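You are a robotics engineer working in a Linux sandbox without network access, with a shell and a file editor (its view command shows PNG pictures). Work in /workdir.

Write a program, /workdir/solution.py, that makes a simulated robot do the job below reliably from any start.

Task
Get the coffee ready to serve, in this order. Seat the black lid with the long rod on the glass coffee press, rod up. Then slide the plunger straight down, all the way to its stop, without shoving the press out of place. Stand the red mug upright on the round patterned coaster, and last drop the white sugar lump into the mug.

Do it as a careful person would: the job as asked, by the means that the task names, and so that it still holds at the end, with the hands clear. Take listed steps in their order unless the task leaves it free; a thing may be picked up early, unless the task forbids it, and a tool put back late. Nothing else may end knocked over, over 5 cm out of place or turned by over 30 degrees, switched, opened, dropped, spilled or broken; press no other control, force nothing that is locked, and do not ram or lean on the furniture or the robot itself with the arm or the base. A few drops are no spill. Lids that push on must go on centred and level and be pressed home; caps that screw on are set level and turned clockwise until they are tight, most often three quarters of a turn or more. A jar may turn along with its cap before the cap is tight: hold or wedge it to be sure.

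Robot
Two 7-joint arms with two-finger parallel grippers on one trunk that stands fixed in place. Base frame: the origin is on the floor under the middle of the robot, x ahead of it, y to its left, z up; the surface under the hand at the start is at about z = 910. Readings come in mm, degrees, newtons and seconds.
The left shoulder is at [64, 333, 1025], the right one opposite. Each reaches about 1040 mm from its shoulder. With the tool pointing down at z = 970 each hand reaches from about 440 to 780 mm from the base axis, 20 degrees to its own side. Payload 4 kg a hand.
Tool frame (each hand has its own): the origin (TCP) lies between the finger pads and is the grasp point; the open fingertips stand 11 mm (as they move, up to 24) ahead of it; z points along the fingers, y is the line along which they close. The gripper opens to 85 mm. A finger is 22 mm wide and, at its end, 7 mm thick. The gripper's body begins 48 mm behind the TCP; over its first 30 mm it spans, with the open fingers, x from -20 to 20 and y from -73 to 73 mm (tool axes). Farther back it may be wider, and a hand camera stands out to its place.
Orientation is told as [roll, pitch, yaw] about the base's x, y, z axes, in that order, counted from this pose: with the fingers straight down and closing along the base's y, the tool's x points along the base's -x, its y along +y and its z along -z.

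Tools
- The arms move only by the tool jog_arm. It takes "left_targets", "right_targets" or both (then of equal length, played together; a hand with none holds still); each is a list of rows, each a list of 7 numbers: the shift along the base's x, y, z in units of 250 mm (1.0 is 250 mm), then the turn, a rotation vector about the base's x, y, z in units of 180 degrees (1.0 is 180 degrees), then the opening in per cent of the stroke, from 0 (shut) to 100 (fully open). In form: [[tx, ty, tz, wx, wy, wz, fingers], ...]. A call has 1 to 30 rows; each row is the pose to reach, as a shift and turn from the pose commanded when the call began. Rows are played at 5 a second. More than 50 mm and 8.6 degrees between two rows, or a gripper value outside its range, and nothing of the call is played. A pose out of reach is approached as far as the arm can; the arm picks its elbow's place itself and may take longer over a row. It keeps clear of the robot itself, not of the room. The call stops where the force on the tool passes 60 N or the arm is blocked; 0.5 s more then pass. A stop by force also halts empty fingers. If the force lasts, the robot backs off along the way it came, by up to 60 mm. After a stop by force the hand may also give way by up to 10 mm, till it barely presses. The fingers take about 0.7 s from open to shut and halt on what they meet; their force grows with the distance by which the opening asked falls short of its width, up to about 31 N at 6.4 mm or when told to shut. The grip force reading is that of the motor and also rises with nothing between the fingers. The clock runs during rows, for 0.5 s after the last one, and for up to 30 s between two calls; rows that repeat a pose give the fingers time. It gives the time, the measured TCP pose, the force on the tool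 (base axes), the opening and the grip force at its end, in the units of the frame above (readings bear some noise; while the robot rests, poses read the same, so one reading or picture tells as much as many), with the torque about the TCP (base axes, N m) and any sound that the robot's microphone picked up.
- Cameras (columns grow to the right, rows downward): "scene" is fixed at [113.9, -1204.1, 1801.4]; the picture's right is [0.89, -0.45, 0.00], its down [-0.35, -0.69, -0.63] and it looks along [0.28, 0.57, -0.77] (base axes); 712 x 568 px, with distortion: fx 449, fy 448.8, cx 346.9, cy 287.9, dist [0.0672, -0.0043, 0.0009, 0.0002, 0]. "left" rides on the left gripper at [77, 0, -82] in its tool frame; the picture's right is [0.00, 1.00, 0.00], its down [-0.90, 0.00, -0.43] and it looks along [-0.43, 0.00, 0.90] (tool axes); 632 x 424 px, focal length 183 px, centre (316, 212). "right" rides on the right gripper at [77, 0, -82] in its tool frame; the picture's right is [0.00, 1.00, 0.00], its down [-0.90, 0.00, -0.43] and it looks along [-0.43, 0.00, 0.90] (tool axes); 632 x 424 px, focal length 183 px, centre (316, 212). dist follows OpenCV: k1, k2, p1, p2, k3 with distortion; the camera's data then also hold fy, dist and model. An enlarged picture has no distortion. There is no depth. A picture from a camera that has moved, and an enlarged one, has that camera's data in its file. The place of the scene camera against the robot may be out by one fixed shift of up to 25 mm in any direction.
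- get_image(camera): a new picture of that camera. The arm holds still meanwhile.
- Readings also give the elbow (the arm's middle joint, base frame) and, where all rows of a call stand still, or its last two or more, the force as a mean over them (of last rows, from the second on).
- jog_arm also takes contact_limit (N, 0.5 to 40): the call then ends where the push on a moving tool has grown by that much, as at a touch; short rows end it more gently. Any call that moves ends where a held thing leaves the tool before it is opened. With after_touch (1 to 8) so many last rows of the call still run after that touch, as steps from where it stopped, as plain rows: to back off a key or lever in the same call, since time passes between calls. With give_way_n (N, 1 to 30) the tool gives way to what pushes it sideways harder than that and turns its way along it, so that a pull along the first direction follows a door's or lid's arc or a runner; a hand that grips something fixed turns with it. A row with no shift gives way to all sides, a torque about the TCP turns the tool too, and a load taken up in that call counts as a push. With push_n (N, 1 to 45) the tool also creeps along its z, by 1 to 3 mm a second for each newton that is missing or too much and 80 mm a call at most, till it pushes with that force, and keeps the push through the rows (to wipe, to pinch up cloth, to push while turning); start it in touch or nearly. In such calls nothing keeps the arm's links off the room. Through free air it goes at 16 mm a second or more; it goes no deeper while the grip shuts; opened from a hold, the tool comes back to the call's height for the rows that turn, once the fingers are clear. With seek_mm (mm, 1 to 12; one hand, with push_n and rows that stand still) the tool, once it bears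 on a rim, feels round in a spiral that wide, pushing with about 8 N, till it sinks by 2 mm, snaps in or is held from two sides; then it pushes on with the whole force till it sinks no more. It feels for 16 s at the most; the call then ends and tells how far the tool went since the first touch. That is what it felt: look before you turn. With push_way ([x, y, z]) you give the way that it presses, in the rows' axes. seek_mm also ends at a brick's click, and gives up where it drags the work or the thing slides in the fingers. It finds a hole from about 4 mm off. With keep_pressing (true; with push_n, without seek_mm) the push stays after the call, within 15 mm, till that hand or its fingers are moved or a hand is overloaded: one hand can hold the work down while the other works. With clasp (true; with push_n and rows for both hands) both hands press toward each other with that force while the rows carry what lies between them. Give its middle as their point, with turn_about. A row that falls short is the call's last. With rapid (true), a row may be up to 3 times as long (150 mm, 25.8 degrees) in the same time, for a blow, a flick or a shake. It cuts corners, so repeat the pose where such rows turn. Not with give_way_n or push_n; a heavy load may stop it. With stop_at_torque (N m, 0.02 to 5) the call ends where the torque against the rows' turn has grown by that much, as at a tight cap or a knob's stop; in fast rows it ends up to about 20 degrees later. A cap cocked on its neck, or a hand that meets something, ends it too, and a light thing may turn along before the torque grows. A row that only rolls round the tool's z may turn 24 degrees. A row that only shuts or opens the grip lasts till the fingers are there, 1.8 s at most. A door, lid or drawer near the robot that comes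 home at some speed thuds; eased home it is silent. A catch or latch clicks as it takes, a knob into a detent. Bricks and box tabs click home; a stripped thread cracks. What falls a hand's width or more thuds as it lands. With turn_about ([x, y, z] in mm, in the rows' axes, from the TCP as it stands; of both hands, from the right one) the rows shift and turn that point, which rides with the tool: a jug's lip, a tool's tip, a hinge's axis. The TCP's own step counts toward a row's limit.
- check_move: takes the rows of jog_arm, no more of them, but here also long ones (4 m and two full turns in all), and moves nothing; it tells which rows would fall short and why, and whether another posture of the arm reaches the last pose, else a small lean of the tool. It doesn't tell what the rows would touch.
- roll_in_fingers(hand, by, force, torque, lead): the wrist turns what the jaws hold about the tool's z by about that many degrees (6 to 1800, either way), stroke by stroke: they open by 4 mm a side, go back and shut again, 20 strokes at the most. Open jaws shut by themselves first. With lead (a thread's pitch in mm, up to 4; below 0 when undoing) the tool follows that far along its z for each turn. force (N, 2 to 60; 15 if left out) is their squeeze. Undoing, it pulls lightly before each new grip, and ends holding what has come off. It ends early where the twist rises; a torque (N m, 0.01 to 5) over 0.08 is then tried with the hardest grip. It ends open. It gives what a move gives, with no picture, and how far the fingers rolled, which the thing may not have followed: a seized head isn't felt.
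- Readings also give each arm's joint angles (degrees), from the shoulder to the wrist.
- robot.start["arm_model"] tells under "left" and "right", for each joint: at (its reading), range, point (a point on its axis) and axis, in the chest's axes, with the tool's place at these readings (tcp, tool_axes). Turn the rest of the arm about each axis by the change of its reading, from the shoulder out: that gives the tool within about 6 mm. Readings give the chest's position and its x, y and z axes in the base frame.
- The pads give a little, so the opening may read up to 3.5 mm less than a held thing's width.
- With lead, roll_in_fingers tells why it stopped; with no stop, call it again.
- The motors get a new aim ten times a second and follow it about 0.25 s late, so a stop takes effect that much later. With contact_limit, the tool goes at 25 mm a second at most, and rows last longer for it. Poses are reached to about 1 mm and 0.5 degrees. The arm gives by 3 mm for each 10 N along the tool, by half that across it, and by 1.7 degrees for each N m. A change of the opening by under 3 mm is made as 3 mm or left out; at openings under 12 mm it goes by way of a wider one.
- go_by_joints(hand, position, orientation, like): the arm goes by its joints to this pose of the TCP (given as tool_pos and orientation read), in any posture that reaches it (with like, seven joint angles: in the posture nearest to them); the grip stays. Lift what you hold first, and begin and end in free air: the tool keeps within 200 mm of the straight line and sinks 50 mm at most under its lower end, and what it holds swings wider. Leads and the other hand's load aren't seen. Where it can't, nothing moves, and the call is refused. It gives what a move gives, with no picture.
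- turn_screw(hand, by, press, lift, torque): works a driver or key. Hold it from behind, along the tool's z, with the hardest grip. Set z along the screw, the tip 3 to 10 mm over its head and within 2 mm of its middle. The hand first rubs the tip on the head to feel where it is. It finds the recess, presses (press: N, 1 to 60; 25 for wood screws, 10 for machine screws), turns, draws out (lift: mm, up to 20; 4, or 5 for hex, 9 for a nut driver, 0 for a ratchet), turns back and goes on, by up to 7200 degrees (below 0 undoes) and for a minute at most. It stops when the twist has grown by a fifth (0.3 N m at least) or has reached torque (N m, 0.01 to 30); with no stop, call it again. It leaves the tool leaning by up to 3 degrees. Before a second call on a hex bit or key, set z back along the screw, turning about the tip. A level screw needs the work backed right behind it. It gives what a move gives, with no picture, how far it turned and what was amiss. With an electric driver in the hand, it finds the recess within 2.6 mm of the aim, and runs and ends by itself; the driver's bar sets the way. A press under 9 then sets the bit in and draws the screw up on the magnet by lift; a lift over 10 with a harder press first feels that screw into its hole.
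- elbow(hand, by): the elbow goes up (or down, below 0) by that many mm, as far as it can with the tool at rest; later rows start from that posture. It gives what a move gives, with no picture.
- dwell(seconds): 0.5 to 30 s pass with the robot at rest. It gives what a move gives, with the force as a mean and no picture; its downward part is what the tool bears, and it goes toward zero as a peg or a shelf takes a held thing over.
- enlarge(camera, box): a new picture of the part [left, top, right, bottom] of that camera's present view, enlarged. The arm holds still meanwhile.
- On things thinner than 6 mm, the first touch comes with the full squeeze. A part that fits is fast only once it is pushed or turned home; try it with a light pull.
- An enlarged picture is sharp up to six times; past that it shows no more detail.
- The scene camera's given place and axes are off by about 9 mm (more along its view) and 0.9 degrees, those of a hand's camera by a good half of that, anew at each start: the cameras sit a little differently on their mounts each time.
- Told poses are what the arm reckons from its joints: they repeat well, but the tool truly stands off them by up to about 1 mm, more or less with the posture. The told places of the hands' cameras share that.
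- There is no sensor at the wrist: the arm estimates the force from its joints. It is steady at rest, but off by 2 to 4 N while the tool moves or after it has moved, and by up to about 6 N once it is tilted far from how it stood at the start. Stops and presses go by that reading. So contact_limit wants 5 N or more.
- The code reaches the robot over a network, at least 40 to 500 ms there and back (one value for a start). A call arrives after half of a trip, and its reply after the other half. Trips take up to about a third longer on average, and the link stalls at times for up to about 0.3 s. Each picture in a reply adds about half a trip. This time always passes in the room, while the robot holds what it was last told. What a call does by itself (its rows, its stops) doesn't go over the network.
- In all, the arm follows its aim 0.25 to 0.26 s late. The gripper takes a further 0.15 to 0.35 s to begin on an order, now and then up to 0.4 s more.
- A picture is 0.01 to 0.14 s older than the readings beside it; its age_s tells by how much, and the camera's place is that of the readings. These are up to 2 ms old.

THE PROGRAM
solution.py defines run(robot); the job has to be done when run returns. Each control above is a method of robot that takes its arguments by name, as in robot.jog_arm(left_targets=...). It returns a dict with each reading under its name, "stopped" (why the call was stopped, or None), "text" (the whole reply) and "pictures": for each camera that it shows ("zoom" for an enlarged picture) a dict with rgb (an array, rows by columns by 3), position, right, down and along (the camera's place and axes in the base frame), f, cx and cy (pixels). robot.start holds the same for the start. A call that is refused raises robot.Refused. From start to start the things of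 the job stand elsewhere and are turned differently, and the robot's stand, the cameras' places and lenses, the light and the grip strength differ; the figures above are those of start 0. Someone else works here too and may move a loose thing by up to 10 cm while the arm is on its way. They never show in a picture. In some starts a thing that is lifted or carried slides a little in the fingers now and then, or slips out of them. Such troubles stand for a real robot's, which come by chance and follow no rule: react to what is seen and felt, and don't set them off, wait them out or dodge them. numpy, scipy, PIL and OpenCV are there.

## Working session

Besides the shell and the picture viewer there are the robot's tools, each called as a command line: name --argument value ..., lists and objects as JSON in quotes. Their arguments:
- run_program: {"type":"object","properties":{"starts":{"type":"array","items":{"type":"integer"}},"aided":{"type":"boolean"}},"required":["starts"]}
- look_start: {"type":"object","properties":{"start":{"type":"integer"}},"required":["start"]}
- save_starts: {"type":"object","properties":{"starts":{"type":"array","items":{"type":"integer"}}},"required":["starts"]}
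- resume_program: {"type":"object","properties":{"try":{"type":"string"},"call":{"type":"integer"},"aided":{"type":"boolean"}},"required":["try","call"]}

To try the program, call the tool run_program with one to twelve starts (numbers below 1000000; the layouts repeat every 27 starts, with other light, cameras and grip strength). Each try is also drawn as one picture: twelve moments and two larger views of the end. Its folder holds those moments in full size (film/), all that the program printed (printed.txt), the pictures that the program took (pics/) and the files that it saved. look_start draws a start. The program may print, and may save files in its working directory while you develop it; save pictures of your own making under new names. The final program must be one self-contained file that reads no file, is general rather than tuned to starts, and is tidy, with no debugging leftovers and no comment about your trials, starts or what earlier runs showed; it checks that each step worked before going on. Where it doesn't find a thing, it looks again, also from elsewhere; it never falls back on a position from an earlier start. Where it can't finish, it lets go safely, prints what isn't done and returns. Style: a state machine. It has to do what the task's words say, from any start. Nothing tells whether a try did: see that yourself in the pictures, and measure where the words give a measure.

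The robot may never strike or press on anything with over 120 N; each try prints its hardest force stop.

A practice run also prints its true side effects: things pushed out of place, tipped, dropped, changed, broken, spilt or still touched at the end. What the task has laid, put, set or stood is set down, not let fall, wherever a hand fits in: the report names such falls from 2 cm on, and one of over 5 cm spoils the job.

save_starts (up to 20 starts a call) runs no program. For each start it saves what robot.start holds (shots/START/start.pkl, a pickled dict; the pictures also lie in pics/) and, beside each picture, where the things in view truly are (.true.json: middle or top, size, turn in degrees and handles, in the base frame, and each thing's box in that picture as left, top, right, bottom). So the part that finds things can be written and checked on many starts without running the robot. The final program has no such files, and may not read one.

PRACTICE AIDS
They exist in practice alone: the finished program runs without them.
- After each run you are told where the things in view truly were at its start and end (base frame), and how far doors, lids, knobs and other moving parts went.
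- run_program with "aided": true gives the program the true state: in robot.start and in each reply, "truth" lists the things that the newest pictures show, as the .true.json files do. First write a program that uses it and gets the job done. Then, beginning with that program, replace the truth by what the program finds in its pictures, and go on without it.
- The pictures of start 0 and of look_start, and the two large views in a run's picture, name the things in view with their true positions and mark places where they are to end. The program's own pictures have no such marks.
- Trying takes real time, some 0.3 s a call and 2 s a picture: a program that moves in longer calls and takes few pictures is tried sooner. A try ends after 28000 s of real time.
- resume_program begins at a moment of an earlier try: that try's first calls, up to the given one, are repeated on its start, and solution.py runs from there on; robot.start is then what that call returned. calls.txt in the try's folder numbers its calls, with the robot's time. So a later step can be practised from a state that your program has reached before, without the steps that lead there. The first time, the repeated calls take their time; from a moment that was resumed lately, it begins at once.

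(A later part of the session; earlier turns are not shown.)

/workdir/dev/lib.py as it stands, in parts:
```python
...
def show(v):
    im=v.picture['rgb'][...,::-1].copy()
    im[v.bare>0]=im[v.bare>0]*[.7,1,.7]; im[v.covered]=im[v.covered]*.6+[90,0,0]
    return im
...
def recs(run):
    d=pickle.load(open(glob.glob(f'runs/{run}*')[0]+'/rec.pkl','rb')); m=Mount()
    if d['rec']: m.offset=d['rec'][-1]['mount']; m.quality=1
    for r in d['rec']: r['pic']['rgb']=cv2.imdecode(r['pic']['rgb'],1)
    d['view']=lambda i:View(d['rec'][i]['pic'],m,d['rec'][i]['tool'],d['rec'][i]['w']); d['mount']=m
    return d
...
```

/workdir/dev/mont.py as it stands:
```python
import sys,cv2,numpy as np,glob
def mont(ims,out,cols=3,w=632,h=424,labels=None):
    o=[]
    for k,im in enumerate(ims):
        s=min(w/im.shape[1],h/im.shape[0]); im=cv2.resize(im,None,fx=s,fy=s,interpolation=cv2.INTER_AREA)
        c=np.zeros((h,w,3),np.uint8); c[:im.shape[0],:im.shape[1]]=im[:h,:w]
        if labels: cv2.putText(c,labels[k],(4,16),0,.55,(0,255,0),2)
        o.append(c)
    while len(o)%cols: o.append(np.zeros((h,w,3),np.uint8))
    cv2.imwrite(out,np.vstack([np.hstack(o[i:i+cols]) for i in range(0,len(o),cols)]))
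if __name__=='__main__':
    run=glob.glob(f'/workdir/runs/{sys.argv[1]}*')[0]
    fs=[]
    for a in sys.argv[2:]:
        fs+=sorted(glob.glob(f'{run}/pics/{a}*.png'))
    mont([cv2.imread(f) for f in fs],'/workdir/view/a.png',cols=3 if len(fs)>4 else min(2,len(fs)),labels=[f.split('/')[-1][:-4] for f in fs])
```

```bash
cd /workdir && sed -n 305,432p src/p5.py; cat dev/lib.py
```

```text
        return self.choose(options, f"lift the {self.load.name}")

    def carry_up(self, goal, distance):
        """Keep the load low for most of the way to a high goal, so that it cannot fall far."""
        for pose in (*self.beside(goal, distance), goal):
            self.travel(pose)

    def open_hand(self):
        if self.arm.asked < STROKE:
            self.arm.grip(STROKE)

    def feel_load(self):
        if self.load and self.arm.opening < 0.6 * self.load.width:
            raise Setback(f"the {self.load.name} has slipped out of the fingers")

    def reach_around(self, name, pose):
        """Lower the open fingers around a thing."""
        self.arm.settle(raised(pose, min(self.arm.place[2] - pose[2], 45)))
        if self.arm.lower(pose, 8) and self.arm.place[2] > pose[2] + 3:
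            raise Setback(f"the fingers met something on their way down to the {name}")

    def take(self, name, middle, balls=()):
        """Shut the fingers on a thing and lift it to carrying height."""
        pose, width = self.arm.pose, self.arm.grip(0)
        if not GRIP_WIDTHS[name][0] < width < GRIP_WIDTHS[name][1]:
            raise Setback(f"the fingers shut to {width:.0f} mm, not on the {name}")
        balls = np.array(balls, float).reshape(-1, 4)
        balls[:, :3] = (balls[:, :3] - self.arm.place) @ self.arm.axes
        self.load = Load(name, pose, width, (middle - self.arm.place) @ self.arm.axes, balls)
        self.arm.move(raised(pose, CARRY), step=12.0, rests=2)
        self.feel_load()

    def load_middle(self):
        return self.arm.place + self.arm.axes @ self.load.middle

    def let_go(self, rise, opening=STROKE):
        """Open the fingers clear of what they hold and draw them straight up."""
        self.arm.grip(opening)
        self.load = None
        self.arm.move(raised(self.arm.pose, rise), step=15.0)

    def set_down(self, pose):
        """Lower the load until it stands, at about the given pose."""
        for _ in range(3):
            if not self.arm.lower(raised(pose, -5), 7) or self.arm.place[2] < pose[2] + 4:
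                break
        self.feel_load()

    def put_back(self):
        home = self.load.home
        if self.arm.place[2] > home[2] + 2 * CARRY:
            self.arm.move(raised(self.arm.pose, 55), step=10.0)
            for pose in self.beside(self.arm.pose, 125)[::-1]:
                self.travel(pose)
        self.travel(raised(home, CARRY))
        self.set_down(home)

    def recover(self, opening):
        """After a setback: put back what is still held, open the fingers and rise clear."""
        try:
            if self.load and "left the tool" not in (self.arm.reply.get("stopped") or ""):
                self.feel_load()
                self.put_back()
        except (Setback, self.robot.Refused) as setback:
            print(f"While putting the {self.load.name} back: {setback}")
        if self.load:
            self.places[self.load.name] = at_height(self.load_middle(), COUNTER)
        elif self.arm.opening < 2:
            self.arm.jog(self.arm.aim + 30 * UP, self.arm.axes)
        self.arm.grip(opening)
        self.load = None
        rise = np.clip(COUNTER + 380 - self.arm.place[2], 0, 100)
        self.arm.jog(self.arm.aim + rise * UP, self.arm.axes, step=15.0)

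    # ---- states

    def get_ready(self):
        """See on which side the things stand, and bring that side's hand over the counter."""
        grid = Grid(self.robot.start["chest position"], 1200, 4)
        scene, seen = self.robot.start["pictures"]["scene"], []
        for _ in range(3):
            views = [View(scene)]
            seen = [place for score in (mug_score, coaster_score) for place in
                    peaks(score(views, grid) * (grid.xy[..., 0] > 150), grid, 0.7, 1)]
            if seen:
                break
            scene = self.robot.get_image(camera="scene")["pictures"]["scene"]
        if not seen:
            raise Setback("the scene camera shows neither the mug nor the coaster")
        sides = ["left", "right"] if seen[0][1] > 0 else ["right", "left"]
        arm, idle = (Arm(self.robot, side) for side in sides)
        self.arm, self.room = arm, Room(arm.shoulder, [arm.shoulder, arm.place, idle.place])
        self.planner = Planner(arm, self.room)
        self.look(self.robot.start["pictures"][arm.side])

        idle.jog(np.array([300, 200 * idle.sign, 1220]), idle.axes, step=45.0)
        outward = arm.outward(np.mean([p for p in seen if apart(p, seen[0]) < 700], 0))
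        home = pose_of(at_height(arm.shoulder + 400 * unit(outward), COUNTER + 315), outward, 25)
        arm.jog(home[:3], turn(UP * (outward - arm.outward(arm.place))) @ arm.axes, step=40.0)
        arm.arrange(home)
        for tilt in (25, 45):
            arm.settle(pose_of(home[:3], outward, tilt))
            self.look()
        for view in self.views:
            self.room.carve(view)
        self.room.find_edge()
        self.survey()
        return State.PICK_LID

    def plan_carry(self, name, ways):
        """Choose a grip and a release from ways of (cost, grips, releases), one for each tilt."""
        plans, posts, balls = [], self.posts(name), hand_balls(STROKE)
        for cost, grips, releases in ways:
            first, grip = self.planner.choose(grips, posts, balls)
            second, release = self.planner.choose(releases, posts, balls)
            plans.append((cost + first + second, grip, release))
        cost, grip, release = min(plans, key=lambda plan: plan[0])
        if not np.isfinite(cost):
            raise Setback(f"there is no safe way to carry the {name}")
        return grip[0], release[0]

    def headings(self, place, z, tilt, rises, cost=lambda heading, tilt: 0):
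        """Options for the TCP over a place, turned either way from straight outward."""
        outward = self.arm.outward(place)
        return [(abs(swing) / 6 + cost(outward + swing, tilt),
                 [pose_of(at_height(place, z + rise), outward + swing, tilt) for rise in rises])
                for swing in range(-80, 81, 4)]

import sys,time,pickle,json,glob; sys.path.insert(0,'dev')
from mont import mont
for _f in sorted(glob.glob('/workdir/src/p*.py')): exec(compile(open(_f).read(),_f,'exec'))
np.set_printoptions(precision=2,suppress=True,linewidth=200)
def body(t,off): return np.array(t['centre'])-off*unit(t['yaw'])
def posof(T):
    o={}
    for k,n,off in(('lid','cafetiere lid',0),('press','cafetiere',24.5),('mug','mug',19.5),('coaster','coaster',0),('sugar','sugar lump',0)):
        if T.get(n): o[k]=body(T[n],off); o[k+'_yaw']=T[n]['yaw']
    return o
def scenes(rng=range(40)):
    for s in rng:
        d=pickle.load(open(f'shots/{s}/start.pkl','rb'))
        T={t['name']:t for t in json.load(open(f'shots/{s}/pics/000_scene.true.json'))['things']}
        yield s,View(d['pictures']['scene']),posof(T)
def surveys(verbose=False):
    for r in sorted(glob.glob('runs/006_*')):
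        d=pickle.load(open(r+'/rec.pkl','rb')); m=Mount(); V={}
        for c in d['rec']:
            if c['f']<200 and c['tag']!='shut':
                m.calibrate(c); q=m.quality
                if verbose and c['tag'] in('hub','press','coaster'): print(r,c['tag'],m.offset,round(q,2))
        for c in d['rec']: V[c['tag']]=View(c,m,(c['p'],c['R']),c['w'])
        yield r[9:],V,posof(d['T'])
def show(v):
    im=v.picture['rgb'][...,::-1].copy()
    im[v.bare>0]=im[v.bare>0]*[.7,1,.7]; im[v.covered]=im[v.covered]*.6+[90,0,0]
    return im
def ev(s,g,p,tol):
    d=g.distance(p); 
    if np.isnan(s[d<tol]).all(): t=np.nan
    else: t=np.nanmax(s[d<tol])
    s=np.nan_to_num(s); f=np.where(d>70,s,0); i=np.unravel_index(f.argmax(),f.shape)
    return f"{t:.2f}/{f.max():.2f}"+(f"@{g.xy[i].astype(int).tolist()}".replace(' ','') if f.max()>.6*t else '')
def recs(run):
    d=pickle.load(open(glob.glob(f'runs/{run}*')[0]+'/rec.pkl','rb')); m=Mount()
    if d['rec']: m.offset=d['rec'][-1]['mount']; m.quality=1
    for r in d['rec']: r['pic']['rgb']=cv2.imdecode(r['pic']['rgb'],1)
    d['view']=lambda i:View(d['rec'][i]['pic'],m,d['rec'][i]['tool'],d['rec'][i]['w']); d['mount']=m
    return d
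def roomimg(h,air,corner,T=None):
    x=np.where(np.isfinite(h),np.clip((h-910)/460,0,1),1); im=cv2.applyColorMap((x*255).astype('u1'),cv2.COLORMAP_JET); im[~np.isfinite(h)]=0; im[air]=im[air]//3+150
    im=cv2.resize(im,None,fx=4,fy=4,interpolation=0)
    for k in('lid','mug','press','coaster','sugar'):
        if T and k in T: p=((T[k][:2]-corner)/10*4+2).astype(int); cv2.circle(im,(p[1],p[0]),4 if k=='sugar' else 18,(255,255,255),1)
    im=im[400:]; im=im[:,:560] if corner[1]<-1150 else im[:,320:720]
    return np.ascontiguousarray(im[::-1,::-1])
class FakeRobot:
    Refused=KeyError
    def __init__(s): s.start={'chest position':[0,0,1024.7],**{f'{h}_{k}':v for h in('left','right') for k,v in(('tool_pos',[400,0,1200]),('orientation',[0,0,0]),('grip_width',85))}}
def fakejob(d,i=-1):
    j=Job(FakeRobot()); j.arm=Arm(j.robot,d['side']); j.room=Room(j.arm.shoulder,[j.arm.shoulder]); j.room.heights,j.room.open_air=d['room'][:2]; j.planner=Planner(j.arm,j.room)
    T=d['rec'][i]['T']; j.places={k:at_height(T[k],910) for k in('press','mug','coaster','sugar') if k in T}; j.handle=T.get('mug_yaw',0); j.knob_top=SEATED+KNOB_TOP-130
    return j
```

```bash
cd /workdir && cat dev/harness.py; cat dev/sum.sh; for s in 17 18 19 20; do echo "== $s"; head -c 1800 runs/021_start$s/log.txt; done; tail -30 runs/021_start24/log.txt
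```

```text
# ---- dev harness (not part of the final program)
import pickle as _pk, time as _tm, traceback as _tb
_run = run
def run(robot):
    L = open('log.txt', 'w'); REC = []; T = {}; J = [None]; now = [0]
    def log(*a): print(f'{now[0]:.0f}', *a, file=L, flush=True)
    np.set_printoptions(precision=1, suppress=True, linewidth=200)
    NM = {'cafetiere lid': ('lid', 0), 'cafetiere': ('press', 24.5), 'mug': ('mug', 19.5), 'coaster': ('coaster', 0), 'sugar lump': ('sugar', 0), 'cafetiere plunger': ('rod', 0)}
    def tr(r):
        for t in r.get('truth', []) or []:
            if t['name'] in NM:
                k, off = NM[t['name']]; p = np.array(t['centre']) - off * unit(float(t.get('yaw', 0)))
                if k in T and np.linalg.norm(p - T[k]) > 2 and not (J[0] and J[0].load and J[0].load.name in (k, 'lid')): log('TRUTH moved', k, T[k], '->', p)
                T[k] = p; T[k + '_yaw'] = t.get('yaw')
    tr(robot.start)
    class P:
        Refused = robot.Refused; start = robot.start
        def __getattr__(s, n):
            def f(**k):
                r = getattr(robot, n)(**k); tr(r); now[0] = r.get('time_s', now[0])
                if J[0] and J[0].arm and n in ('jog_arm', 'go_by_joints'):
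                    h = J[0].arm.side
                    log('   ', n[:3], np.array(r[h + '_tool_pos']), 'F', np.array(r[h + '_wrist_force']).round(), 'w', r[h + '_grip_width'], 'q', np.array(r[h + '_joint angles']).round().astype(int), k.get('contact_limit', ''), r['stopped'] or '', *[l for l in r['text'].split('\n') if 'sound' in l or 'heard' in l])
                return r
            return f
    def wrapm(cls, n, after):
        o = getattr(cls, n)
        def f(s, *a, **k):
            if cls is Job: J[0] = s
            if after is None: log('==', n)
            r = o(s, *a, **k)
            if after: after(s, r, *a)
            return r
        f.__name__ = n; setattr(cls, n, f)
    for n in 'get_ready pick_lid seat_lid plunge pick_mug place_mug check_mug pick_sugar drop_sugar check_sugar recover'.split(): wrapm(Job, n, None)
    def rec(s, v, pic):
        REC.append(dict(pic=dict(pic), tool=v.tool, w=s.arm.opening, T=dict(T), load=s.load and s.load.name, mount=s.mount.offset.copy(), t=now[0])); log('pic', len(REC) - 1, s.arm.pose, f'f{pic["f"]:.0f}', f'q{s.mount.quality:.2f}')
    wrapm(Job, 'view_of', rec)
    wrapm(Job, 'measure', lambda s, r, n, v, g: log('measure', n, r, s.places.get(n), 'err', (s.places[n] - T[n])[:2] if r and n in T else None))
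    wrapm(Job, 'survey', lambda s, r: log('leads', {k: [(p.round().tolist(), round(apart(p, T[k])) if k in T else None) for p in v] for k, v in s.leads.items()}))
    wrapm(Job, 'lid_brim', lambda s, r, v, g: log('brim', r, 'err', None if r is None or 'lid' not in T else r - T['lid'] + [0, 0, 3], 'lid-press', T['lid'] - T['press'] if 'press' in T and 'lid' in T else None))
    wrapm(Planner, 'route', lambda s, r, *a: log('route', *r))
    wrapm(Job, 'sugar_in_mug', lambda s, r, v: (REC[-1].update(tag='inmug'), log('inmug', r, 'off', round(apart(v.pose()[0], s.places['mug'])), T.get('sugar'))))
    oi = Setback.__init__
    def si(s, *a): oi(s, *a); log('SETBACK', *a)
    Setback.__init__ = si
    import builtins; globals()["print"] = lambda *a, **k: builtins.print(*a, **k) if k or not a[0] in ("unmoved", "under", "lump", "rim") else log(*a)
    try: _run(P())
    except Exception: log(_tb.format_exc()); print('CRASH', _tb.format_exc()[-300:])
    log('cpu', _tm.process_time())
    for r in REC: r['pic']['rgb'] = cv2.imencode('.png', r['pic']['rgb'])[1]
    _pk.dump(dict(rec=REC, side=J[0].arm and J[0].arm.side, room=J[0].room and (J[0].room.heights, J[0].room.open_air, J[0].room.grid.corner)), open('rec.pkl', 'wb'))
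#!/bin/bash
for d in /workdir/runs/$1*; do echo "## $(basename $d): $(grep -h -E "TRUTH moved (press|mug|coaster|sugar|lid)|unmoved|under|lump| rim |inmug|SETBACK|heard|Error|measure [a-z]* False|leads" $d/log.txt | sed -E 's/leads.*/survey/; s/ +/ /g; s/ jog .*(heard.*)/ \1/; s/TRUTH moved/MOVED/; s/(measure [a-z]* False).*/\1/; s/(inmug [A-Za-z]* off [0-9]*).*/\1/' | cut -c1-70 | uniq -f1 | head -${2:-20} | cut -d' ' -f2- | tr '\n' '|')"; done
== 17
0 == get_ready
0 pic 0 [ 310.   340.3 1205.4 -179.9   -0.1] f183 q0.86
4     jog [ 310.   340.3 1205.4] F [-0.  0. -0.] w 85.2 q [ -74  -13  -50   83  -10  105 -159]  
7     jog [ 463.3  348.5 1224.4] F [-1. -3.  0.] w 85.2 q [-146  -26 -102   55  -29  116 -150]  
16     go_ [ 464.   348.2 1225.1] F [-1. -0.  1.] w 85.2 q [-6 -4 -2 83 -1 76  1]  
16 pic 1 [ 464.   348.2 1225.1    2.2   24.8] f183 q0.85
18     jog [ 463.1  348.4 1225. ] F [ 1. -2.  2.] w 85.2 q [ -3 -18   0 104  -1  48   1]  
18 pic 2 [ 463.1  348.4 1225.     2.2   45. ] f183 q0.90
18 route [ 463.1  348.4 1225.     2.2   45. ] [ 290.7  354.3 1203.6   44.9   25. ]
22     jog [ 376.8  351.6 1214.2] F [ 0. -0.  3.] w 85.2 q [-15 -22 -16 101   9  68 -26]  
24     jog [ 290.7  354.  1203.5] F [ 1. -1.  1.] w 85.2 q [-23 -25 -22  98   8  86 -43]  
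26     go_ [ 290.5  354.4 1204. ] F [-2. -1.  1.] w 85.2 q [  0 -22 -13  99  16  89 -55]  
26 pic 3 [ 290.5  354.4 1204.    44.8   25. ] f183 q0.91
26 route [ 290.5  354.4 1204.    44.8   25. ] [ 376.5  370.7 1264.    38.4   31. ] [ 491.1  392.5 1264.    29.8   39. ] [ 577.   408.8 1197.9   23.3   45. ]
29     jog [ 376.9  370.9 1264. ] F [-1. -1.  1.] w 85.2 q [  0 -14 -10  86  20  87 -46]  
31     jog [ 491.   392.4 1264. ] F [-1.  1.  1.] w 85.2 q [  0  -6  -7  85  23  70 -38]  
33     jog [ 576.7  409.1 1197.9] F [-1. -1.  1.] w 85.2 q [ -2   0  -3  95  24  45 -35]  
33 pic 4 [ 576.7  409.1 1197.9   23.1   44.9] f183 q0.98
33 SETBACK there is no clear way for the arm
33 == recover
35     jog [ 576.6  409.  1198.1] F [-1. -1.  1.] w 85.2 q [ -2   0  -3  95  24  45 -35]  
38     jog [ 576.8  408.8 1289.7] F [0. 0. 0.] w 85.2 q [ -2   1  -3  77  19  61 -27]  
38 == get_ready
38 pic 5 [ 310.   340.3 1205.4 -179.9   -0.1] f183 q0.98
42     jog [ 576.8  408.8 1289.7] F== 18
0 == get_ready
0 pic 0 [ 319.7  439.6 1204.6  180.     0.1] f183 q0.84
3     jog [ 319.7  439.5 1204.6] F [0. 0. 0.] w 85.0 q [ -29   -3   -5   80    0  103 -156]  
6     jog [ 462.7  371.9 1225.2] F [-2. -1.  0.] w 85.0 q [ -15   16  -14   56    4  109 -160]  
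15     go_ [ 462.5  372.4 1225.2] F [-0. -0.  1.] w 85.0 q [-6 -5  1 83  0 76  0]  
15 pic 1 [ 462.5  372.4 1225.2    5.8   24.9] f183 q0.94
17     jog [ 461.6  371.7 1225.2] F [-0. -0.  1.] w 85.0 q [ -6 -18   0 105  -1  48   1]  
17 pic 2 [ 461.6  371.7 1225.2    5.4   45.2] f183 q0.92
17 route [ 461.6  371.7 1225.2    5.4   45.2] [ 317.3  361.4 1211.3   59.9   15. ]
21     jog [ 390.   366.6 1217.8] F [ 1. -1.  1.] w 85.0 q [-18 -15 -20  94  12  76 -36]  
23     go_ [ 389.1  366.7 1218.3] F [-1. -1.  1.] w 85.0 q [  3 -14  -6  94  19  78 -43]  
25     jog [ 317.   361.6 1211.5] F [ 1. -1.  0.] w 85.0 q [ -2 -12  -8  88  12  97 -63]  
27     go_ [ 317.3  361.4 1211.6] F [-0. -1.  1.] w 85.0 q [  6 -12  -3  88  13  97 -66]  
27 pic 3 [ 317.3  361.4 1211.6   59.6   15.1] f183 q0.92
27 route [ 317.3  361.4 1211.6   59.6   15.1] [ 481.7  394.  1211.3    8.3   15. ]
30     jog [ 399.4  377.9 1211.5] F [-1. -1.  1.] w 85.0 q [  8  -5   7  83   9  90 -34]  
32     jog [ 481.9  394.4 1211.3] F [-2. -0.  1.] w 85.0 q [ 2  5 13 73 -2 87  2]  
33     go_ [ 481.8  393.9 1211.4] F [-1.  0.  1.] w 85.0 q [-4  5  6 73 -1 87  1]  
33 pic 4 [ 481.8  393.9 1211.4    8.3   15. ] f183 q0.92
33 route [ 481.8  393.9 1211.4    8.3   15. ] [ 807.2  407.8 1197.9    5.7   45. ]
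37     jog [ 644.7  401.  1204.1] F [-2. -0.  1.] w 85.0 q [-6 17  1 64  0 69  0]  
39     jog [ 807.4  407.9 1197.7] F [-0. -2.  1.] w 85.0 q [-6 31  1 53 -1 50  0]  
39 pic 5 [ 807.4  407.9 1197.7    6.1   45.2] f183 q0.96
39 leads {'lid': [([584.0, 293.0], 5)]== 19
0 == get_ready
0 pic 0 [ 354.3  412.7 1205.1  180.     0. ] f183 q0.70
4     jog [ 354.3  412.7 1205.1] F [1. 0. 0.] w 85.2 q [  -4    0   12   78    0  103 -164]  
5     jog [ 459.3  396.6 1225.1] F [-1. -1. -3.] w 85.2 q [  -2   15   11   56   -3  109 -161]  
14     go_ [ 459.2  396.6 1225. ] F [ 2.  0. -1.] w 85.2 q [-8 -5  2 83  0 76  0]  
14 pic 1 [ 459.2  396.6 1225.     9.2   24.8] f183 q0.82
17     jog [ 458.8  396.3 1225.5] F [ 1.  1. -1.] w 85.2 q [ -8 -18   2 104   0  48   1]  
17 pic 2 [ 458.8  396.3 1225.5    9.    45.2] f183 q0.86
17 route [ 458.8  396.3 1225.5    9.    45.2] [ 369.7  364.1 1203.6   74.8   25. ]
20     jog [ 414.2  379.9 1214.4] F [ 0. -0. -2.] w 85.2 q [-25 -13 -30  95  20  72 -50]  
22     go_ [ 414.3  380.3 1214.3] F [ 1.  2. -1.] w 85.2 q [  3 -11 -10  95  27  75 -57]  
25     jog [ 369.7  364.  1203.5] F [ 2. -0. -2.] w 85.2 q [  1  -2 -16  85  25  98 -89]  
26     go_ [ 369.5  363.9 1203.4] F [ 2. -1. -2.] w 85.2 q [ 16  -3  -2  86  25  98 -90]  
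26 pic 3 [ 369.5  363.9 1203.4   74.8   25.2] f183 q0.86
26 route [ 369.5  363.9 1203.4   74.8   25.2] [ 379.6  376.9 1203.4   35.2   37.1] [ 479.   396.7 1203.4    8.8   45. ] [ 617.3  418.  1197.9    8.8   45. ]
29     jog [ 374.6  370.4 1203.4] F [ 0. -0. -2.] w 85.2 q [ 18 -10  -2  94  29  88 -75]  
31     jog [ 379.7  376.6 1203.9] F [-0.  2. -1.] w 85.2 q [ 24 -19   2 104  32  75 -59]  
33     go_ [ 379.5  376.9 1203.4] F [-0.  1. -1.] w 85.2 q [ -9 -20 -16 103  20  68 -46]  
35     jog [ 478.8  396.6 1203.6] F [-1. -0. -1.] w 85.2 q [  4 -16   9 107   7  43  -6]  
36     go_ [ 478.8  396.8 1203.8] F [-1.  1. -1.] w 85.2 q [ -8 -15   1 107   0  43   0]  
39     jog [ 618.2  418.2 1197.6] F [-2. -1. -1.] w 85.2 q [-7  4  2 91 -2 40  2]  
39 pic 4 [ 618.2  418.2 1197.6    8.5   45. ] f18== 20
0 == get_ready
0 pic 0 [ 334.7  428.3 1205.4 -179.9   -0. ] f183 q0.85
4     jog [ 334.9  428.1 1205.5] F [-0.  0. -0.] w 85.3 q [ -19   -2    1   79    0  103 -160]  
6     jog [ 459.   398.1 1225.2] F [ 0. -0.  0.] w 85.3 q [ -12   15   -3   56    0  109 -161]  
15     go_ [ 458.7  397.9 1224.9] F [ 1. -2.  0.] w 85.3 q [-9 -5  1 83  0 76  0]  
15 pic 1 [ 458.7  397.9 1224.9    9.6   24.8] f183 q0.82
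18     jog [ 458.5  398.3 1225.5] F [ 1. -2.  1.] w 85.3 q [ -9 -18   1 104   0  48   1]  
18 pic 2 [ 458.5  398.3 1225.5    9.2   45. ] f183 q0.86
18 route [ 458.5  398.3 1225.5    9.2   45. ] [ 240.4  411.5 1211.3   24.    15. ]
21     jog [ 349.   405.2 1218.3] F [ 0. -2.  1.] w 85.3 q [-13 -23   0  99   2  73  -4]  
22     jog [ 240.6  411.5 1211.6] F [ 0. -1.  0.] w 85.3 q [-15 -25   4  96   3  95  -4]  
22 pic 3 [ 240.6  411.5 1211.6   23.8   14.9] f183 q0.91
22 SETBACK there is no clear way for the arm
22 == recover
25     jog [ 240.5  411.6 1211.6] F [ 0. -2.  0.] w 85.3 q [-15 -25   4  96   3  95  -4]  
28     jog [ 241.   411.6 1289.6] F [-0. -1. -0.] w 85.3 q [-15 -20   4  78   3 108  -4]  
28 == get_ready
28 pic 4 [ 334.7  428.3 1205.4 -179.9   -0. ] f183 q0.91
32     jog [ 240.9  411.5 1289.6] F [-1. -1.  0.] w 85.3 q [-15 -20   4  78   3 108  -4]  
34     jog [ 364.4  381.  1309.1] F [ 0. -0.  0.] w 85.3 q [-10  -5  -2  63   1 107  -5]  
36     go_ [ 458.7  398.1 1225.4] F [-1. -2.  1.] w 85.3 q [-11  -5  -1  83   0  76   1]  
36 pic 5 [ 458.7  398.1 1225.4    9.4   24.9] f183 q0.91
38     jog [ 458.4  398.6 1225.3] F [ 0. -2.  1.] w 85.3 q [-11 -18   0 104  -1  48   2]  
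38 pic 6 [ 458.4  398.6 1225.3    9.5   45. ] f183 q0.91
38 SETBACK there is no clear way for the arm
38 == recover
42     jog [ 458.5  398.6 1225.2] F [ 0. -2.  1.] w 85.3 q [-11 -18   0 1    self.locate("mug")
    ~~~~~~~~~~~^^^^^^^
  File "solution.py", line 982, in locate
    if self.measure(name, self.look_down(guess, COUNTER + TOPS[name] + 200), guess):
       ~~~~~~~~~~~~^^^^^^^^^^^^^^^^^^^^^^^^^^^^^^^^^^^^^^^^^^^^^^^^^^^^^^^^^^^^^^^^
  File "solution.py", line 1495, in f
    r = o(s, *a, **k)
  File "solution.py", line 862, in measure
    place = getattr(self, "measure_" + name)(view, place)
  File "solution.py", line 904, in measure_mug
    views = [v for v in self.views[-2:] if v is view or self.shows_mug(v, rim)]
                                                        ~~~~~~~~~~~~~~^^^^^^^^
  File "solution.py", line 915, in shows_mug
    seen = self.mug_rim(view, rim)
  File "solution.py", line 897, in mug_rim
    fit = fit_circle(view, view.red, guess, MUG_BORE, 8, any_height=True)
  File "solution.py", line 399, in fit_circle
    found, size = rising_edges(image, uv, normals, max(1.5, round(width * np.median(scale))))
                  ~~~~~~~~~~~~^^^^^^^^^^^^^^^^^^^^^^^^^^^^^^^^^^^^^^^^^^^^^^^^^^^^^^^^^^^^^^^
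  File "solution.py", line 101, in rising_edges
    profile = sample(image, uv[:, None] + steps[:, None] * normals[:, None])
  File "solution.py", line 94, in sample
    return cv2.remap(image, uv[..., 0], uv[..., 1], cv2.INTER_LINEAR,
           ~~~~~~~~~^^^^^^^^^^^^^^^^^^^^^^^^^^^^^^^^^^^^^^^^^^^^^^^^^
                     borderMode=cv2.BORDER_CONSTANT, borderValue=(np.nan,) * 3)
                     ^^^^^^^^^^^^^^^^^^^^^^^^^^^^^^^^^^^^^^^^^^^^^^^^^^^^^^^^^^
cv2.error: OpenCV(4.12.0) /io/opencv/modules/imgproc/src/imgwarp.cpp:1713: error: (-215:Assertion failed) dst.cols < SHRT_MAX && dst.rows < SHRT_MAX && src.cols < SHRT_MAX && src.rows < SHRT_MAX in function 'remap'


178 cpu 17.240122518
```

```bash
cd /workdir && cat src/p1.py src/p2.py
```

```text
"""Get the coffee ready: lid on the press, plunger down, mug on the coaster, sugar in the mug.

Lengths are in mm, angles in degrees and forces in N, in the robot's base frame.
"""
from collections import Counter, namedtuple
from enum import Enum
from itertools import product

import cv2
import numpy as np
from scipy import ndimage
from scipy.optimize import least_squares
from scipy.spatial.transform import Rotation

UP = np.array([0.0, 0.0, 1.0])
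COUNTER = 910.0

# Sizes of the things. Heights count from each thing's own base.
LID_RADIUS, LID_BRIM, LID_SKIRT = 50.0, 18.8, 12.0
ROD_WIDTH, KNOB_MIDDLE, KNOB_TOP, PLUNGER_TRAVEL = 5.0, 179.0, 187.0, 130.0
PRESS_HEIGHT, BAND_RADIUS, BAND_TOP = 165.0, 47.9, 125.5
MUG_RADIUS, MUG_BORE, MUG_HEIGHT, HANDLE_REACH = 40.0, 37.1, 90.0, 79.0
MUG_FLOOR_RADIUS, MUG_DEPTH = 35.0, 83.0
COASTER_RADIUS, COASTER_HEIGHT = 46.0, 6.0
SUGAR_WIDTH, SUGAR_HEIGHT = 16.0, 12.0

# The arm and the gripper.
UPPER_ARM, FOREARM, HAND = 420.8, 314.3, 309.5
STROKE = 85.0


# ------------------------------------------------------------------ geometry

def unit(angle):
    """Level unit vectors for the given bearings."""
    a = np.radians(angle)
    return np.stack([np.cos(a), np.sin(a), np.zeros_like(a)], -1)


def bearing(vector):
    return np.degrees(np.arctan2(vector[..., 1], vector[..., 0]))


def wrap(angle, period=360.0):
    return (angle + period / 2) % period - period / 2


def at_height(point, z):
    return np.array([point[0], point[1], z], float)


def apart(a, b):
    """Level distance between two places."""
    return float(np.hypot(a[0] - b[0], a[1] - b[1]))


def turn(rotation_vector):
    return Rotation.from_rotvec(rotation_vector, degrees=True).as_matrix()


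def tool_axes(heading, tilt):
    """Fingers leaning from straight down toward `heading`, jaws level, camera on top."""
    tilt = np.radians(tilt)[..., None]
    x = unit(heading) * np.cos(tilt) + UP * np.sin(tilt)
    z = unit(heading) * np.sin(tilt) - UP * np.cos(tilt)
    return np.stack([x, np.cross(z, x), z], -1)


def pose_of(place, heading, tilt):
    """A pose is [x, y, z, heading, tilt] of the tool."""
    return np.array([*place, heading, tilt], float)


def raised(pose, by):
    return pose + np.array([0, 0, by, 0, 0])


FINGERS_DOWN = tool_axes(180.0, 0.0)


class Setback(Exception):
    """A step did not work out; the message tells what was seen or felt."""


class Missing(Setback):
    """A thing was searched for from many places, in vain."""


# ------------------------------------------------------------------ pictures

def sample(image, uv):
    """Image values at pixel coordinates; NaN outside the picture."""
    uv = np.float32(uv - 0.5)
    return cv2.remap(image, uv[..., 0], uv[..., 1], cv2.INTER_LINEAR,
                     borderMode=cv2.BORDER_CONSTANT, borderValue=(np.nan,) * 3)


def rising_edges(image, uv, normals, reach):
    """The steepest rise within `reach` pixels along each normal: its place and its size."""
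    steps = np.arange(-reach - 1.5, reach + 1.51, 0.5)
    profile = sample(image, uv[:, None] + steps[:, None] * normals[:, None])
    rise = np.nan_to_num(profile[:, 4:] - profile[:, :-4])
    rows, best = np.arange(len(uv)), rise[:, 1:-1].argmax(1) + 1
    before, peak, after = rise[rows, best - 1], rise[rows, best], rise[rows, best + 1]
    shift = np.clip(0.5 * (before - after) / np.minimum(before - 2 * peak + after, -1e-6), -1, 1)
    return uv + (steps[best + 2] + 0.5 * shift)[:, None] * normals, peak


def ramp(value, low, high):
    return np.clip((value - low) / (high - low), 0, 1)


class Mount:
    """Where the hand camera sits on the gripper, measured from the gripper's own outline."""

    ORIGIN = np.array([77.0, 0.0, -81.5])
    AXES = turn([0, -25.5, 0]) @ np.array([[0.0, -1, 0], [1, 0, 0], [0, 0, 1]])
    # Straight edges of one half of the open gripper, in the tool frame.
    EDGES = np.array([[[11.81, -72.66, -54.53], [12.34, -73.67, -42.06]],
                      [[10.10, -48.52, 9.43], [10.04, -43.53, 9.19]],
                      [[7.50, -42.52, 10.57], [-8.50, -42.64, 10.45]],
                      [[-11.17, -43.10, 5.30], [-11.37, -43.13, -22.70]],
                      [[9.76, -13.03, -48.02], [9.58, -7.93, -47.97]],
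                      [[9.85, -5.19, -48.83], [9.95, -0.17, -50.17]]])

    def __init__(self):
        self.offset = np.zeros(6)
        self.brightest = 0.0
        self.quality = 0.0

    def pose(self, offset=None):
        offset = self.offset if offset is None else offset
        return self.ORIGIN + offset[:3], self.AXES @ turn(offset[3:])

    def project(self, picture, points, offset=None):
        origin, axes = self.pose(offset)
        local = (points - origin) @ axes
        return [picture["cx"], picture["cy"]] + picture["f"] * local[..., :2] / local[..., 2:]

    def calibrate(self, picture):
        """Refit with one more picture of the open gripper. The dark fingers stay where they
        are while the background changes, so the brightest of all pictures shows them best."""
        self.brightest = np.maximum(self.brightest, np.float32(picture["rgb"]).mean(2) / 255)
        ends = np.concatenate([self.EDGES, self.EDGES[:, ::-1] * [1, -1, 1]])
        points = np.linspace(ends[:, 0], ends[:, 1], 8, axis=1)

        def outline(offset):
            uv = self.project(picture, points, offset)
            along = uv[:, -1] - uv[:, 0]
            normals = along[:, ::-1] * [1, -1] / np.linalg.norm(along, axis=1, keepdims=True)
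            return uv.reshape(-1, 2), np.repeat(normals, 8, 0)

        def misfit(offset):
            uv, normals = outline(offset)
            gaps = ((found - uv) * normals).sum(1) * (rise > 0.06)
            return np.r_[gaps / 0.3, offset[:3] / 5, offset[3:] / 0.5]

        shifts = np.array(list(product(np.arange(-15, 15.1, 1.25), repeat=3)))
        uv = self.project(picture, points.reshape(-1, 3) - shifts[:, None], np.zeros(6))
        step = 2.5 * outline(np.zeros(6))[1]
        contrast = sample(self.brightest, uv + step) - sample(self.brightest, uv - step)
        best = np.nan_to_num(contrast).clip(-0.2, 0.2).sum(1).argmax()
        self.offset = np.r_[shifts[best], 0, 0, 0]
        for reach in (5, 3, 2, 1.5):
            found, rise = rising_edges(self.brightest, *outline(self.offset), reach)
            fit = least_squares(misfit, self.offset, loss="cauchy", f_scale=reach)
            self.offset = fit.x
        self.quality = np.mean((rise > 0.06) & (np.abs(fit.fun[:-6]) < 2))
        if self.quality < 0.5:
            self.offset = np.zeros(6)

    def hidden(self, picture, opening):
        """Mask of the pixels that the gripper covers."""
        half = np.array([[14, -73, -66], [14, -75, -35], [14, -56, -24], [11, -52, 11],
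                         [11, -42, 11], [-11, -42, 11], [-11, -42, -26], [-13, -33, -42],
                         [10, -15, -47]], float)
        half[1:8] += np.array([0, 0.5, 0.15]) * (STROKE - opening)
        uv = self.project(picture, np.concatenate([half, half[::-1] * [1, -1, 1]]))
        mask = np.zeros(picture["rgb"].shape[:2], np.uint8)
        cv2.fillPoly(mask, [np.int32(np.concatenate([uv, uv[[-1, 0]] + [0, 2000]]))], 1)
        return cv2.dilate(mask, np.ones((7, 7), np.uint8)) > 0


class View:
    """One picture with its camera's pose, colours balanced on the white counter."""

    def __init__(self, picture, mount=None, tool=None, opening=STROKE):
        self.picture, self.mount, self.tool = picture, mount, tool
        self.f, self.centre = picture["f"], np.array([picture["cx"], picture["cy"]])
        rgb = np.float32(picture["rgb"]) / 255
        if np.any(picture.get("dist", 0)):
            lens = np.array([[self.f, 0, self.centre[0]], [0, self.f, self.centre[1]], [0, 0, 1]])
            given = lens.copy()
            given[1, 1] = picture.get("fy", self.f)
            rgb = cv2.undistort(rgb, given, np.array(picture["dist"], float), None, lens)
        self.covered = mount.hidden(picture, opening) if mount else np.zeros(rgb.shape[:2], bool)

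        soft = cv2.GaussianBlur(rgb, (0, 0), 1.2)
        grey = soft.mean(2)
        slope = np.hypot(*np.gradient(grey)) / (grey + 0.05)
        plain = (cv2.blur(slope, (9, 9)) < 0.015) & (soft.min(2) > 0.6 * soft.max(2))
        plain &= grey > 0.6 * np.percentile(grey, 97)
        white = np.median(soft[plain] if plain.any() else soft.reshape(-1, 3), 0)
        r, g, b = np.moveaxis(rgb / white, 2, 0)
        self.light = (r + g + b) / 3
        self.red = (r - g) / (r + 0.1)
        self.yellow = (g - b) / (r + 0.1)

        glare = soft.min(2) > 0.8
        soft /= white
        bare = (soft.mean(2) > 0.45) & (glare | (soft.min(2) > 0.8 * soft.max(2))) & (slope < 0.07)
        bare = cv2.morphologyEx(np.uint8(bare & ~self.covered), cv2.MORPH_OPEN, np.ones((5, 5)))
        labels = ndimage.label(bare)[0]
        areas = np.bincount(labels.ravel(), plain.ravel()) * (np.arange(labels.max() + 1) > 0)
        self.bare = np.float32(areas[labels] > 0.15 * areas.max())

    def pose(self):
        if self.mount is None:
            axes = np.column_stack([self.picture[k] for k in ("right", "down", "along")])
            return np.array(self.picture["position"], float), axes
        (place, axes), (origin, camera) = self.tool, self.mount.pose()
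        return place + axes @ origin, axes @ camera

    def project(self, points):
        origin, axes = self.pose()
        local = (points - origin) @ axes
        return self.centre + self.f * local[..., :2] / np.maximum(local[..., 2:], 1e-2)

    def on_plane(self, uv, z):
        origin, axes = self.pose()
        rays = np.insert((uv - self.centre) / self.f, 2, 1.0, -1) @ axes.T
        return origin + rays * (z - origin[2]) / rays[..., 2:]

    def disc(self, middle, radius):
        """Mask of the pixels that look through a level disc."""
        pixels = np.moveaxis(np.indices(self.light.shape)[::-1], 0, -1)
        return np.linalg.norm(self.on_plane(pixels, middle[2]) - middle, axis=-1) < radius

    def plan(self, image, grid, z):
        """An image as it lies on the level plane z, over a grid; NaN where it is not seen."""
        seen = np.where(self.covered, np.nan, image).astype(np.float32)
        return sample(seen, self.project(grid.points(z)))


class Grid:
    """Square cells around a place; the first index runs along x, the second along y."""

    def __init__(self, middle, half, cell):
        self.cell = cell
        self.corner = np.array(middle[:2], float) - half
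        steps = np.arange(0, 2 * half + cell / 2, cell)
        self.xy = self.corner + np.stack(np.meshgrid(steps, steps, indexing="ij"), -1)

    def points(self, z):
        return np.insert(self.xy, 2, z, -1)

    def distance(self, place):
        return np.linalg.norm(self.xy - place[:2], axis=-1)

    def ring_mean(self, plan, inner, outer):
        """Mean of a plan over a ring around each cell; NaN where most of the ring is unseen."""
        radius = Grid((0, 0), np.ceil(outer / self.cell) * self.cell, self.cell).distance([0, 0])
        kernel = np.float32((radius >= inner) & (radius <= outer))
        total, share = (cv2.filter2D(np.float32(layer), -1, kernel / kernel.sum(),
                                     borderType=cv2.BORDER_CONSTANT)
                        for layer in (np.nan_to_num(plan), np.isfinite(plan)))
        return np.where(share > 0.55, total / np.maximum(share, 0.1), np.nan)
```

```bash
cd /workdir && cat src/p3.py; cat dev/t6.py; for s in 18 19; do grep -n -m1 -B8 SETBACK runs/021_start$s/log.txt | cut -c1-200; done
```

```text
# ------------------------------------------------------------------ finding things
# A *_score function rates every cell of a grid from 0 to 1 as the place of that thing.

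def darkness(view):
    return ramp(view.light, 0.55, 0.35) * ramp(view.red, 0.4, 0.25)


def mug_colour(view):
    return ramp(view.red, 0.1, 0.25) * ramp(view.yellow - 0.45 * view.red, 0.06, 0.0)


def sharpness(image, blur):
    """Large at sharp edges, small on soft shadows."""
    return np.abs(ndimage.gaussian_filter(image, blur) - ndimage.gaussian_filter(image, 2.6 * blur))


def over_views(scores):
    """Mean over the views that show a cell, a little lower where few of them do."""
    return np.nansum(scores, 0) / (np.isfinite(scores).sum(0) + 0.05 * len(scores))


def bare_in_any(views, grid, z=COUNTER):
    return np.max([np.nan_to_num(view.plan(view.bare, grid, z)) for view in views], 0)


def lid_score(views, grid):
    z, scores = COUNTER + LID_BRIM, []
    for view in views:
        dark = view.plan(darkness(view), grid, z)
        halo = grid.ring_mean(view.plan(view.bare, grid, z), 58, 68)
        scores.append(ramp(grid.ring_mean(dark, 0, 45), 0.5, 0.95) * ramp(halo, 0.2, 0.7)
                      * ramp(grid.ring_mean(dark, 56, 72), 0.55, 0.2))
    return over_views(scores)


def press_score(views, grid):
    """The glass looks different from every side, but it always hides a round patch."""
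    bare = bare_in_any(views, grid)
    grey = over_views([grid.ring_mean(view.plan(ramp(view.red, 0.25, 0.12), grid, z), 0, 36)
                       for view in views for z in (COUNTER + 15, COUNTER + 60)])
    low = grid.ring_mean(bare_in_any(views, grid, COUNTER + 120), 0, 44)
    hugged = grid.ring_mean(bare, 53, 59) - 3 * grid.ring_mean(bare, 0, 46)
    return ramp(hugged, 0.1, 0.7) * ramp(grey, 0.5, 0.8) * ramp(low, 0.4, 0.1)


def band_score(views, grid):
    """From nearly overhead the press shows as a black band within pale glass."""
    scores = []
    for view in views:
        black = view.plan(ramp(view.light, 0.35, 0.15), grid, COUNTER + BAND_TOP)
        band = grid.ring_mean(black, 42, 47) - grid.ring_mean(black, 49, 55)
        scores.append(ramp(band, 0.1, 0.5) * ramp(grid.ring_mean(black, 0, 40), 0.3, 0.6))
    return over_views(scores)


def mug_score(views, grid):
    z, scores = COUNTER + MUG_HEIGHT, []
    for view in views:
        red = cv2.dilate(mug_colour(view), np.ones((3, 3)))
        pale = ramp(view.red, 0.25, 0.12) * ramp(view.light, 0.12, 0.25)
        rim = grid.ring_mean(view.plan(red, grid, z), 36, 42)
        inside = grid.ring_mean(view.plan(pale, grid, z), 0, 32)
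        halo = grid.ring_mean(view.plan(view.bare, grid, z), 50, 80)
        scores.append(ramp(rim, 0.3, 0.9) * ramp(inside, 0.6, 0.95) * ramp(halo, 0.02, 0.25))
    return over_views(scores)


def coaster_score(views, grid):
    """A flower: a pink heart within orange petals within a pale border."""
    z, scores = COUNTER + COASTER_HEIGHT, []
    for view in views:
        red, yellow = view.plan(view.red, grid, z), view.plan(view.yellow, grid, z)
        heart = grid.ring_mean(red - yellow, 0, 9) - grid.ring_mean(red - yellow, 16, 25)
        petals = grid.ring_mean(red + yellow, 14, 25) - grid.ring_mean(red + yellow, 38, 44)
        halo = grid.ring_mean(view.plan(view.bare, grid, z), 56, 68)
        scores.append(ramp(heart, 0.02, 0.2) * ramp(petals, 0.05, 0.3) * ramp(halo, 0.1, 0.6))
    return over_views(scores)


def sugar_score(views, grid):
    """A small pale island of sharp edges on the smooth counter."""
    z, scores = COUNTER + SUGAR_HEIGHT / 2, []
    for view in views:
        edges = view.plan(sharpness(np.log(view.light + 0.05), 0.7), grid, z)
        island = grid.ring_mean(edges, 0, 12) / (grid.ring_mean(edges, 17, 23) + 0.002)
        other = np.maximum(darkness(view), ramp(np.abs(view.red) + np.abs(view.yellow), 0.15, 0.3))
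        pale = ramp(grid.ring_mean(view.plan(other, grid, z), 0, 18), 0.15, 0.04)
        scores.append(ramp(np.log(island + 1e-3), 0.1, 2) * pale)
    return over_views(scores) * ramp(grid.ring_mean(bare_in_any(views, grid), 16, 26), 0.5, 0.8)


def peaks(score, grid, least, count=3):
    """The best places of a score map, best first and well apart."""
    score, places = np.nan_to_num(score), []
    while len(places) < count and score.max() >= least:
        near = grid.distance(grid.xy[np.unravel_index(score.argmax(), score.shape)])
        top = (near < 15) & (score > 0.9 * score.max())
        places.append(grid.xy[top].mean(0))
        score = np.where(near < 60, 0, score)
    return places


Circle = namedtuple("Circle", "centre support")


def fit_circle(view, image, centre, radius, reach, rise=0.08, any_height=False):
    """Fit a level circle across which `image` rises outward, within `reach` mm of a guess.

    Its height is kept as guessed unless `any_height` asks for it from the apparent size.
    The support is the share of the circle's unhidden part that lies on such an edge.
    """
    spokes = unit(np.arange(0.0, 360.0, 3.0))
    image = np.where(view.covered, np.nan, image).astype(np.float32)
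    guess = np.array(centre, float)
    free = [1, 1, any_height]

    def outline(shift):
        uv = view.project(guess + shift * free + radius * spokes)
        outward = view.project(guess + shift * free + (radius + 1) * spokes) - uv
        scale = np.linalg.norm(outward, axis=1)
        return uv, outward / scale[:, None], scale

    def gaps(shift):
        uv, normals, scale = outline(shift)
        return ((found - uv) * normals).sum(1) / scale * (size > rise)

    shift = np.zeros(3)
    for width in (reach, reach / 2, 1.5, 1.0):
        uv, normals, scale = outline(shift)
        found, size = rising_edges(image, uv, normals, max(1.5, round(width * np.median(scale))))
        shift = least_squares(lambda s: np.r_[gaps(s), s / 100], shift,
                              loss="cauchy", f_scale=max(0.3, width / 5)).x
    seen = np.isfinite(sample(image, uv[None])[0]).sum()
    on_edge = ((size > rise) & (np.abs(gaps(shift)) < 1.0)).sum()
    return Circle(guess + shift * free, on_edge / max(seen, 0.4 * len(spokes)))


def handle_bearing(views, base):
    """The way that the handle points from the axis of the mug that stands on `base`."""
    bearings = np.arange(-180.0, 180.0, 2.0)
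    loop = np.array([[52, 74], [60, 73], [68, 68], [73, 58], [74, 48], [73, 38], [68, 26]])
    points = base + unit(bearings)[:, None] * loop[:, :1] + UP * loop[:, 1:]
    aside = 13 * unit(bearings + 90)[:, None]
    scores = []
    for view in views:
        red = np.where(view.covered, np.nan, mug_colour(view)).astype(np.float32)
        on, left, right = (sample(red, view.project(points + k * aside)) for k in (0, 1, -1))
        scores.append(np.nan_to_num(on - (left + right) / 2).mean(1))
    score = ndimage.gaussian_filter1d(np.mean(scores, 0), 1.5, mode="wrap")
    return bearings[score.argmax()], score.max()


def press_handle_marks(view, press):
    """How clearly the tip of the press's black handle shows at each bearing; NaN if hidden."""
    light = np.where(view.covered, np.nan, np.log(view.light + 0.05)).astype(np.float32)
    bearings = np.arange(360.0)[:, None]
    out, aside = np.array([[75, 0], [82, 0], [78, 9], [78, -9], [93, 0]]).T[..., None]
    points = out * unit(bearings) + aside * unit(bearings + 90)
    levels = sample(light, view.project(at_height(press, COUNTER + BAND_TOP) + points))
    return levels[:, 2:].min(1) - levels[:, :2].max(1)


Lump = namedtuple("Lump", "centre bearing")


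def fit_lump(view, place, reach, wanted=True):
    """The top of the lump, flat or on its side, within `reach` mm of a place at its height.

    Only the `wanted` pixels count. It must have four sharp sides and no detail on or around it.
    """
    grid, stamp = Grid(place, reach + 24, 0.5), Grid((0, 0), 12, 0.5).xy
    light = view.plan(np.where(wanted, np.log(view.light + 0.05), np.nan), grid, place[2])
    slopes = np.nan_to_num(np.stack(np.gradient(ndimage.gaussian_filter(light, 1, radius=2)), -1))
    slopes -= ndimage.gaussian_filter(slopes, (4, 4, 0))
    contrast, centre, faces = 0.0, place, 0.0
    for angle, depth in product(np.arange(0.0, 180.0, 4.0), (SUGAR_WIDTH, SUGAR_HEIGHT)):
        score = grid.distance(place) < reach
        for side, (size, length) in enumerate([(SUGAR_WIDTH, depth), (depth, SUGAR_WIDTH)] * 2):
            out, along = unit(angle + 90 * side)[:2], unit(angle + 90 * side + 90)[:2]
            line = np.exp(-(2 * stamp @ out - size) ** 2) * (np.abs(stamp @ along) < length / 2 - 1)
            edge = np.abs(cv2.filter2D(slopes @ out, -1, line / line.sum()))
            score = score * (6 * edge + 0.01) ** 0.25
        if score.max() > contrast:
            cell = np.unravel_index(score.argmax(), score.shape)
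            contrast, centre, faces = score.max(), at_height(grid.xy[cell], place[2]), angle
    detail, away = np.nan_to_num(sharpness(light, 1.1)), grid.distance(centre)
    roughness = max(detail[away < 4].mean(), np.median(detail[(away > 16) & (away < 24)]))
    print("lump", round(contrast, 2), round(contrast / roughness))
    return Lump(centre, faces) if contrast > max(0.1, 15 * roughness) else None
exec(open('dev/lib.py').read())
import os
ims=[];lab=[]
for run in sys.argv[1:]:
    d=recs(run); sh=np.array([64,333 if d['side']=='left' else -333,1025.]); room=Room(sh,[sh])
    for i,r in enumerate(d['rec'][:int(os.environ.get('N',48))]):
        if r['pic']['f']<200 and not r['load']: room.carve(d['view'](i))
    im=roomimg(room.heights,d['room'][1],room.grid.corner,d['rec'][6]['T']); ims.append(im[120:520]); lab.append(run)
mont(ims,'view/a.png',4,480,400,lab)
18-33     go_ [ 481.8  393.9 1211.4] F [-1.  0.  1.] w 85.0 q [-4  5  6 73 -1 87  1]  
19-33 pic 4 [ 481.8  393.9 1211.4    8.3   15. ] f183 q0.92
20-33 route [ 481.8  393.9 1211.4    8.3   15. ] [ 807.2  407.8 1197.9    5.7   45. ]
21-37     jog [ 644.7  401.  1204.1] F [-2. -0.  1.] w 85.0 q [-6 17  1 64  0 69  0]  
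22-39     jog [ 807.4  407.9 1197.7] F [-0. -2.  1.] w 85.0 q [-6 31  1 53 -1 50  0]  
23-39 pic 5 [ 807.4  407.9 1197.7    6.1   45.2] f183 q0.96
24-39 leads {'lid': [([584.0, 293.0], 5)], 'press': [([344.0, 463.0], 2)], 'mug': [([765.0, 360.0], 2)], 'coaster': [([1010.0, 453.0], 1)], 'sugar': [([866.0, 451.0], 5), ([735.0, 420.0], 137)]}
25-39 == pick_lid
26:39 SETBACK there is no clear way for the arm
21-39     jog [ 618.2  418.2 1197.6] F [-2. -1. -1.] w 85.2 q [-7  4  2 91 -2 40  2]  
22-39 pic 4 [ 618.2  418.2 1197.6    8.5   45. ] f183 q0.95
23-39 route [ 618.2  418.2 1197.6    8.5   45. ] [ 847.4  417.8 1197.9    6.2   45. ]
24-41     jog [ 732.8  418.2 1197.2] F [-2. -0.  0.] w 85.2 q [-6 20  2 71 -2 44  1]  
25-43     jog [ 847.4  418.2 1198.5] F [-1.  2. -2.] w 85.2 q [-6 39  2 38 -2 58  2]  
26-43 pic 5 [ 847.4  418.2 1198.5    6.    44.9] f183 q0.99
27-43 leads {'lid': [([535.0, 276.0], 7)], 'press': [([394.0, 462.0], 3), ([535.0, 268.0], 243), ([356.0, 540.0], 83)], 'mug': [([800.0, 345.0], 1)], 'coaster': [([752.0, 504.0], 2)], 'sugar': [([920.
28-43 == pick_lid
29:43 SETBACK there is no clear way for the arm
```

```bash
cd /workdir && N=6 python dev/t6.py 021_start18 021_start19 021_start20 021_start17 && cp view/a.png view/b.png && cat > dev/t7.py <<'E'
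exec(open('dev/lib.py').read())
d=recs(sys.argv[1])
idx=[int(a) for a in sys.argv[2:]]
mont([show(d['view'](i)) for i in idx],'view/a.png',3,632,424,[str(i) for i in idx])
E
python dev/t7.py 021_start18 0 1 2 3 4 5
```

```text
Traceback (most recent call last):
  File "/workdir/dev/t6.py", line 8, in <module>
    im=roomimg(room.heights,d['room'][1],room.grid.corner,d['rec'][6]['T']); ims.append(im[120:520]); lab.append(run)
                                                          ~~~~~~~~^^^
IndexError: list index out of range
python3.13: can't open file '/workdir/dev/t7.py': [Errno 2] No such file or directory
```

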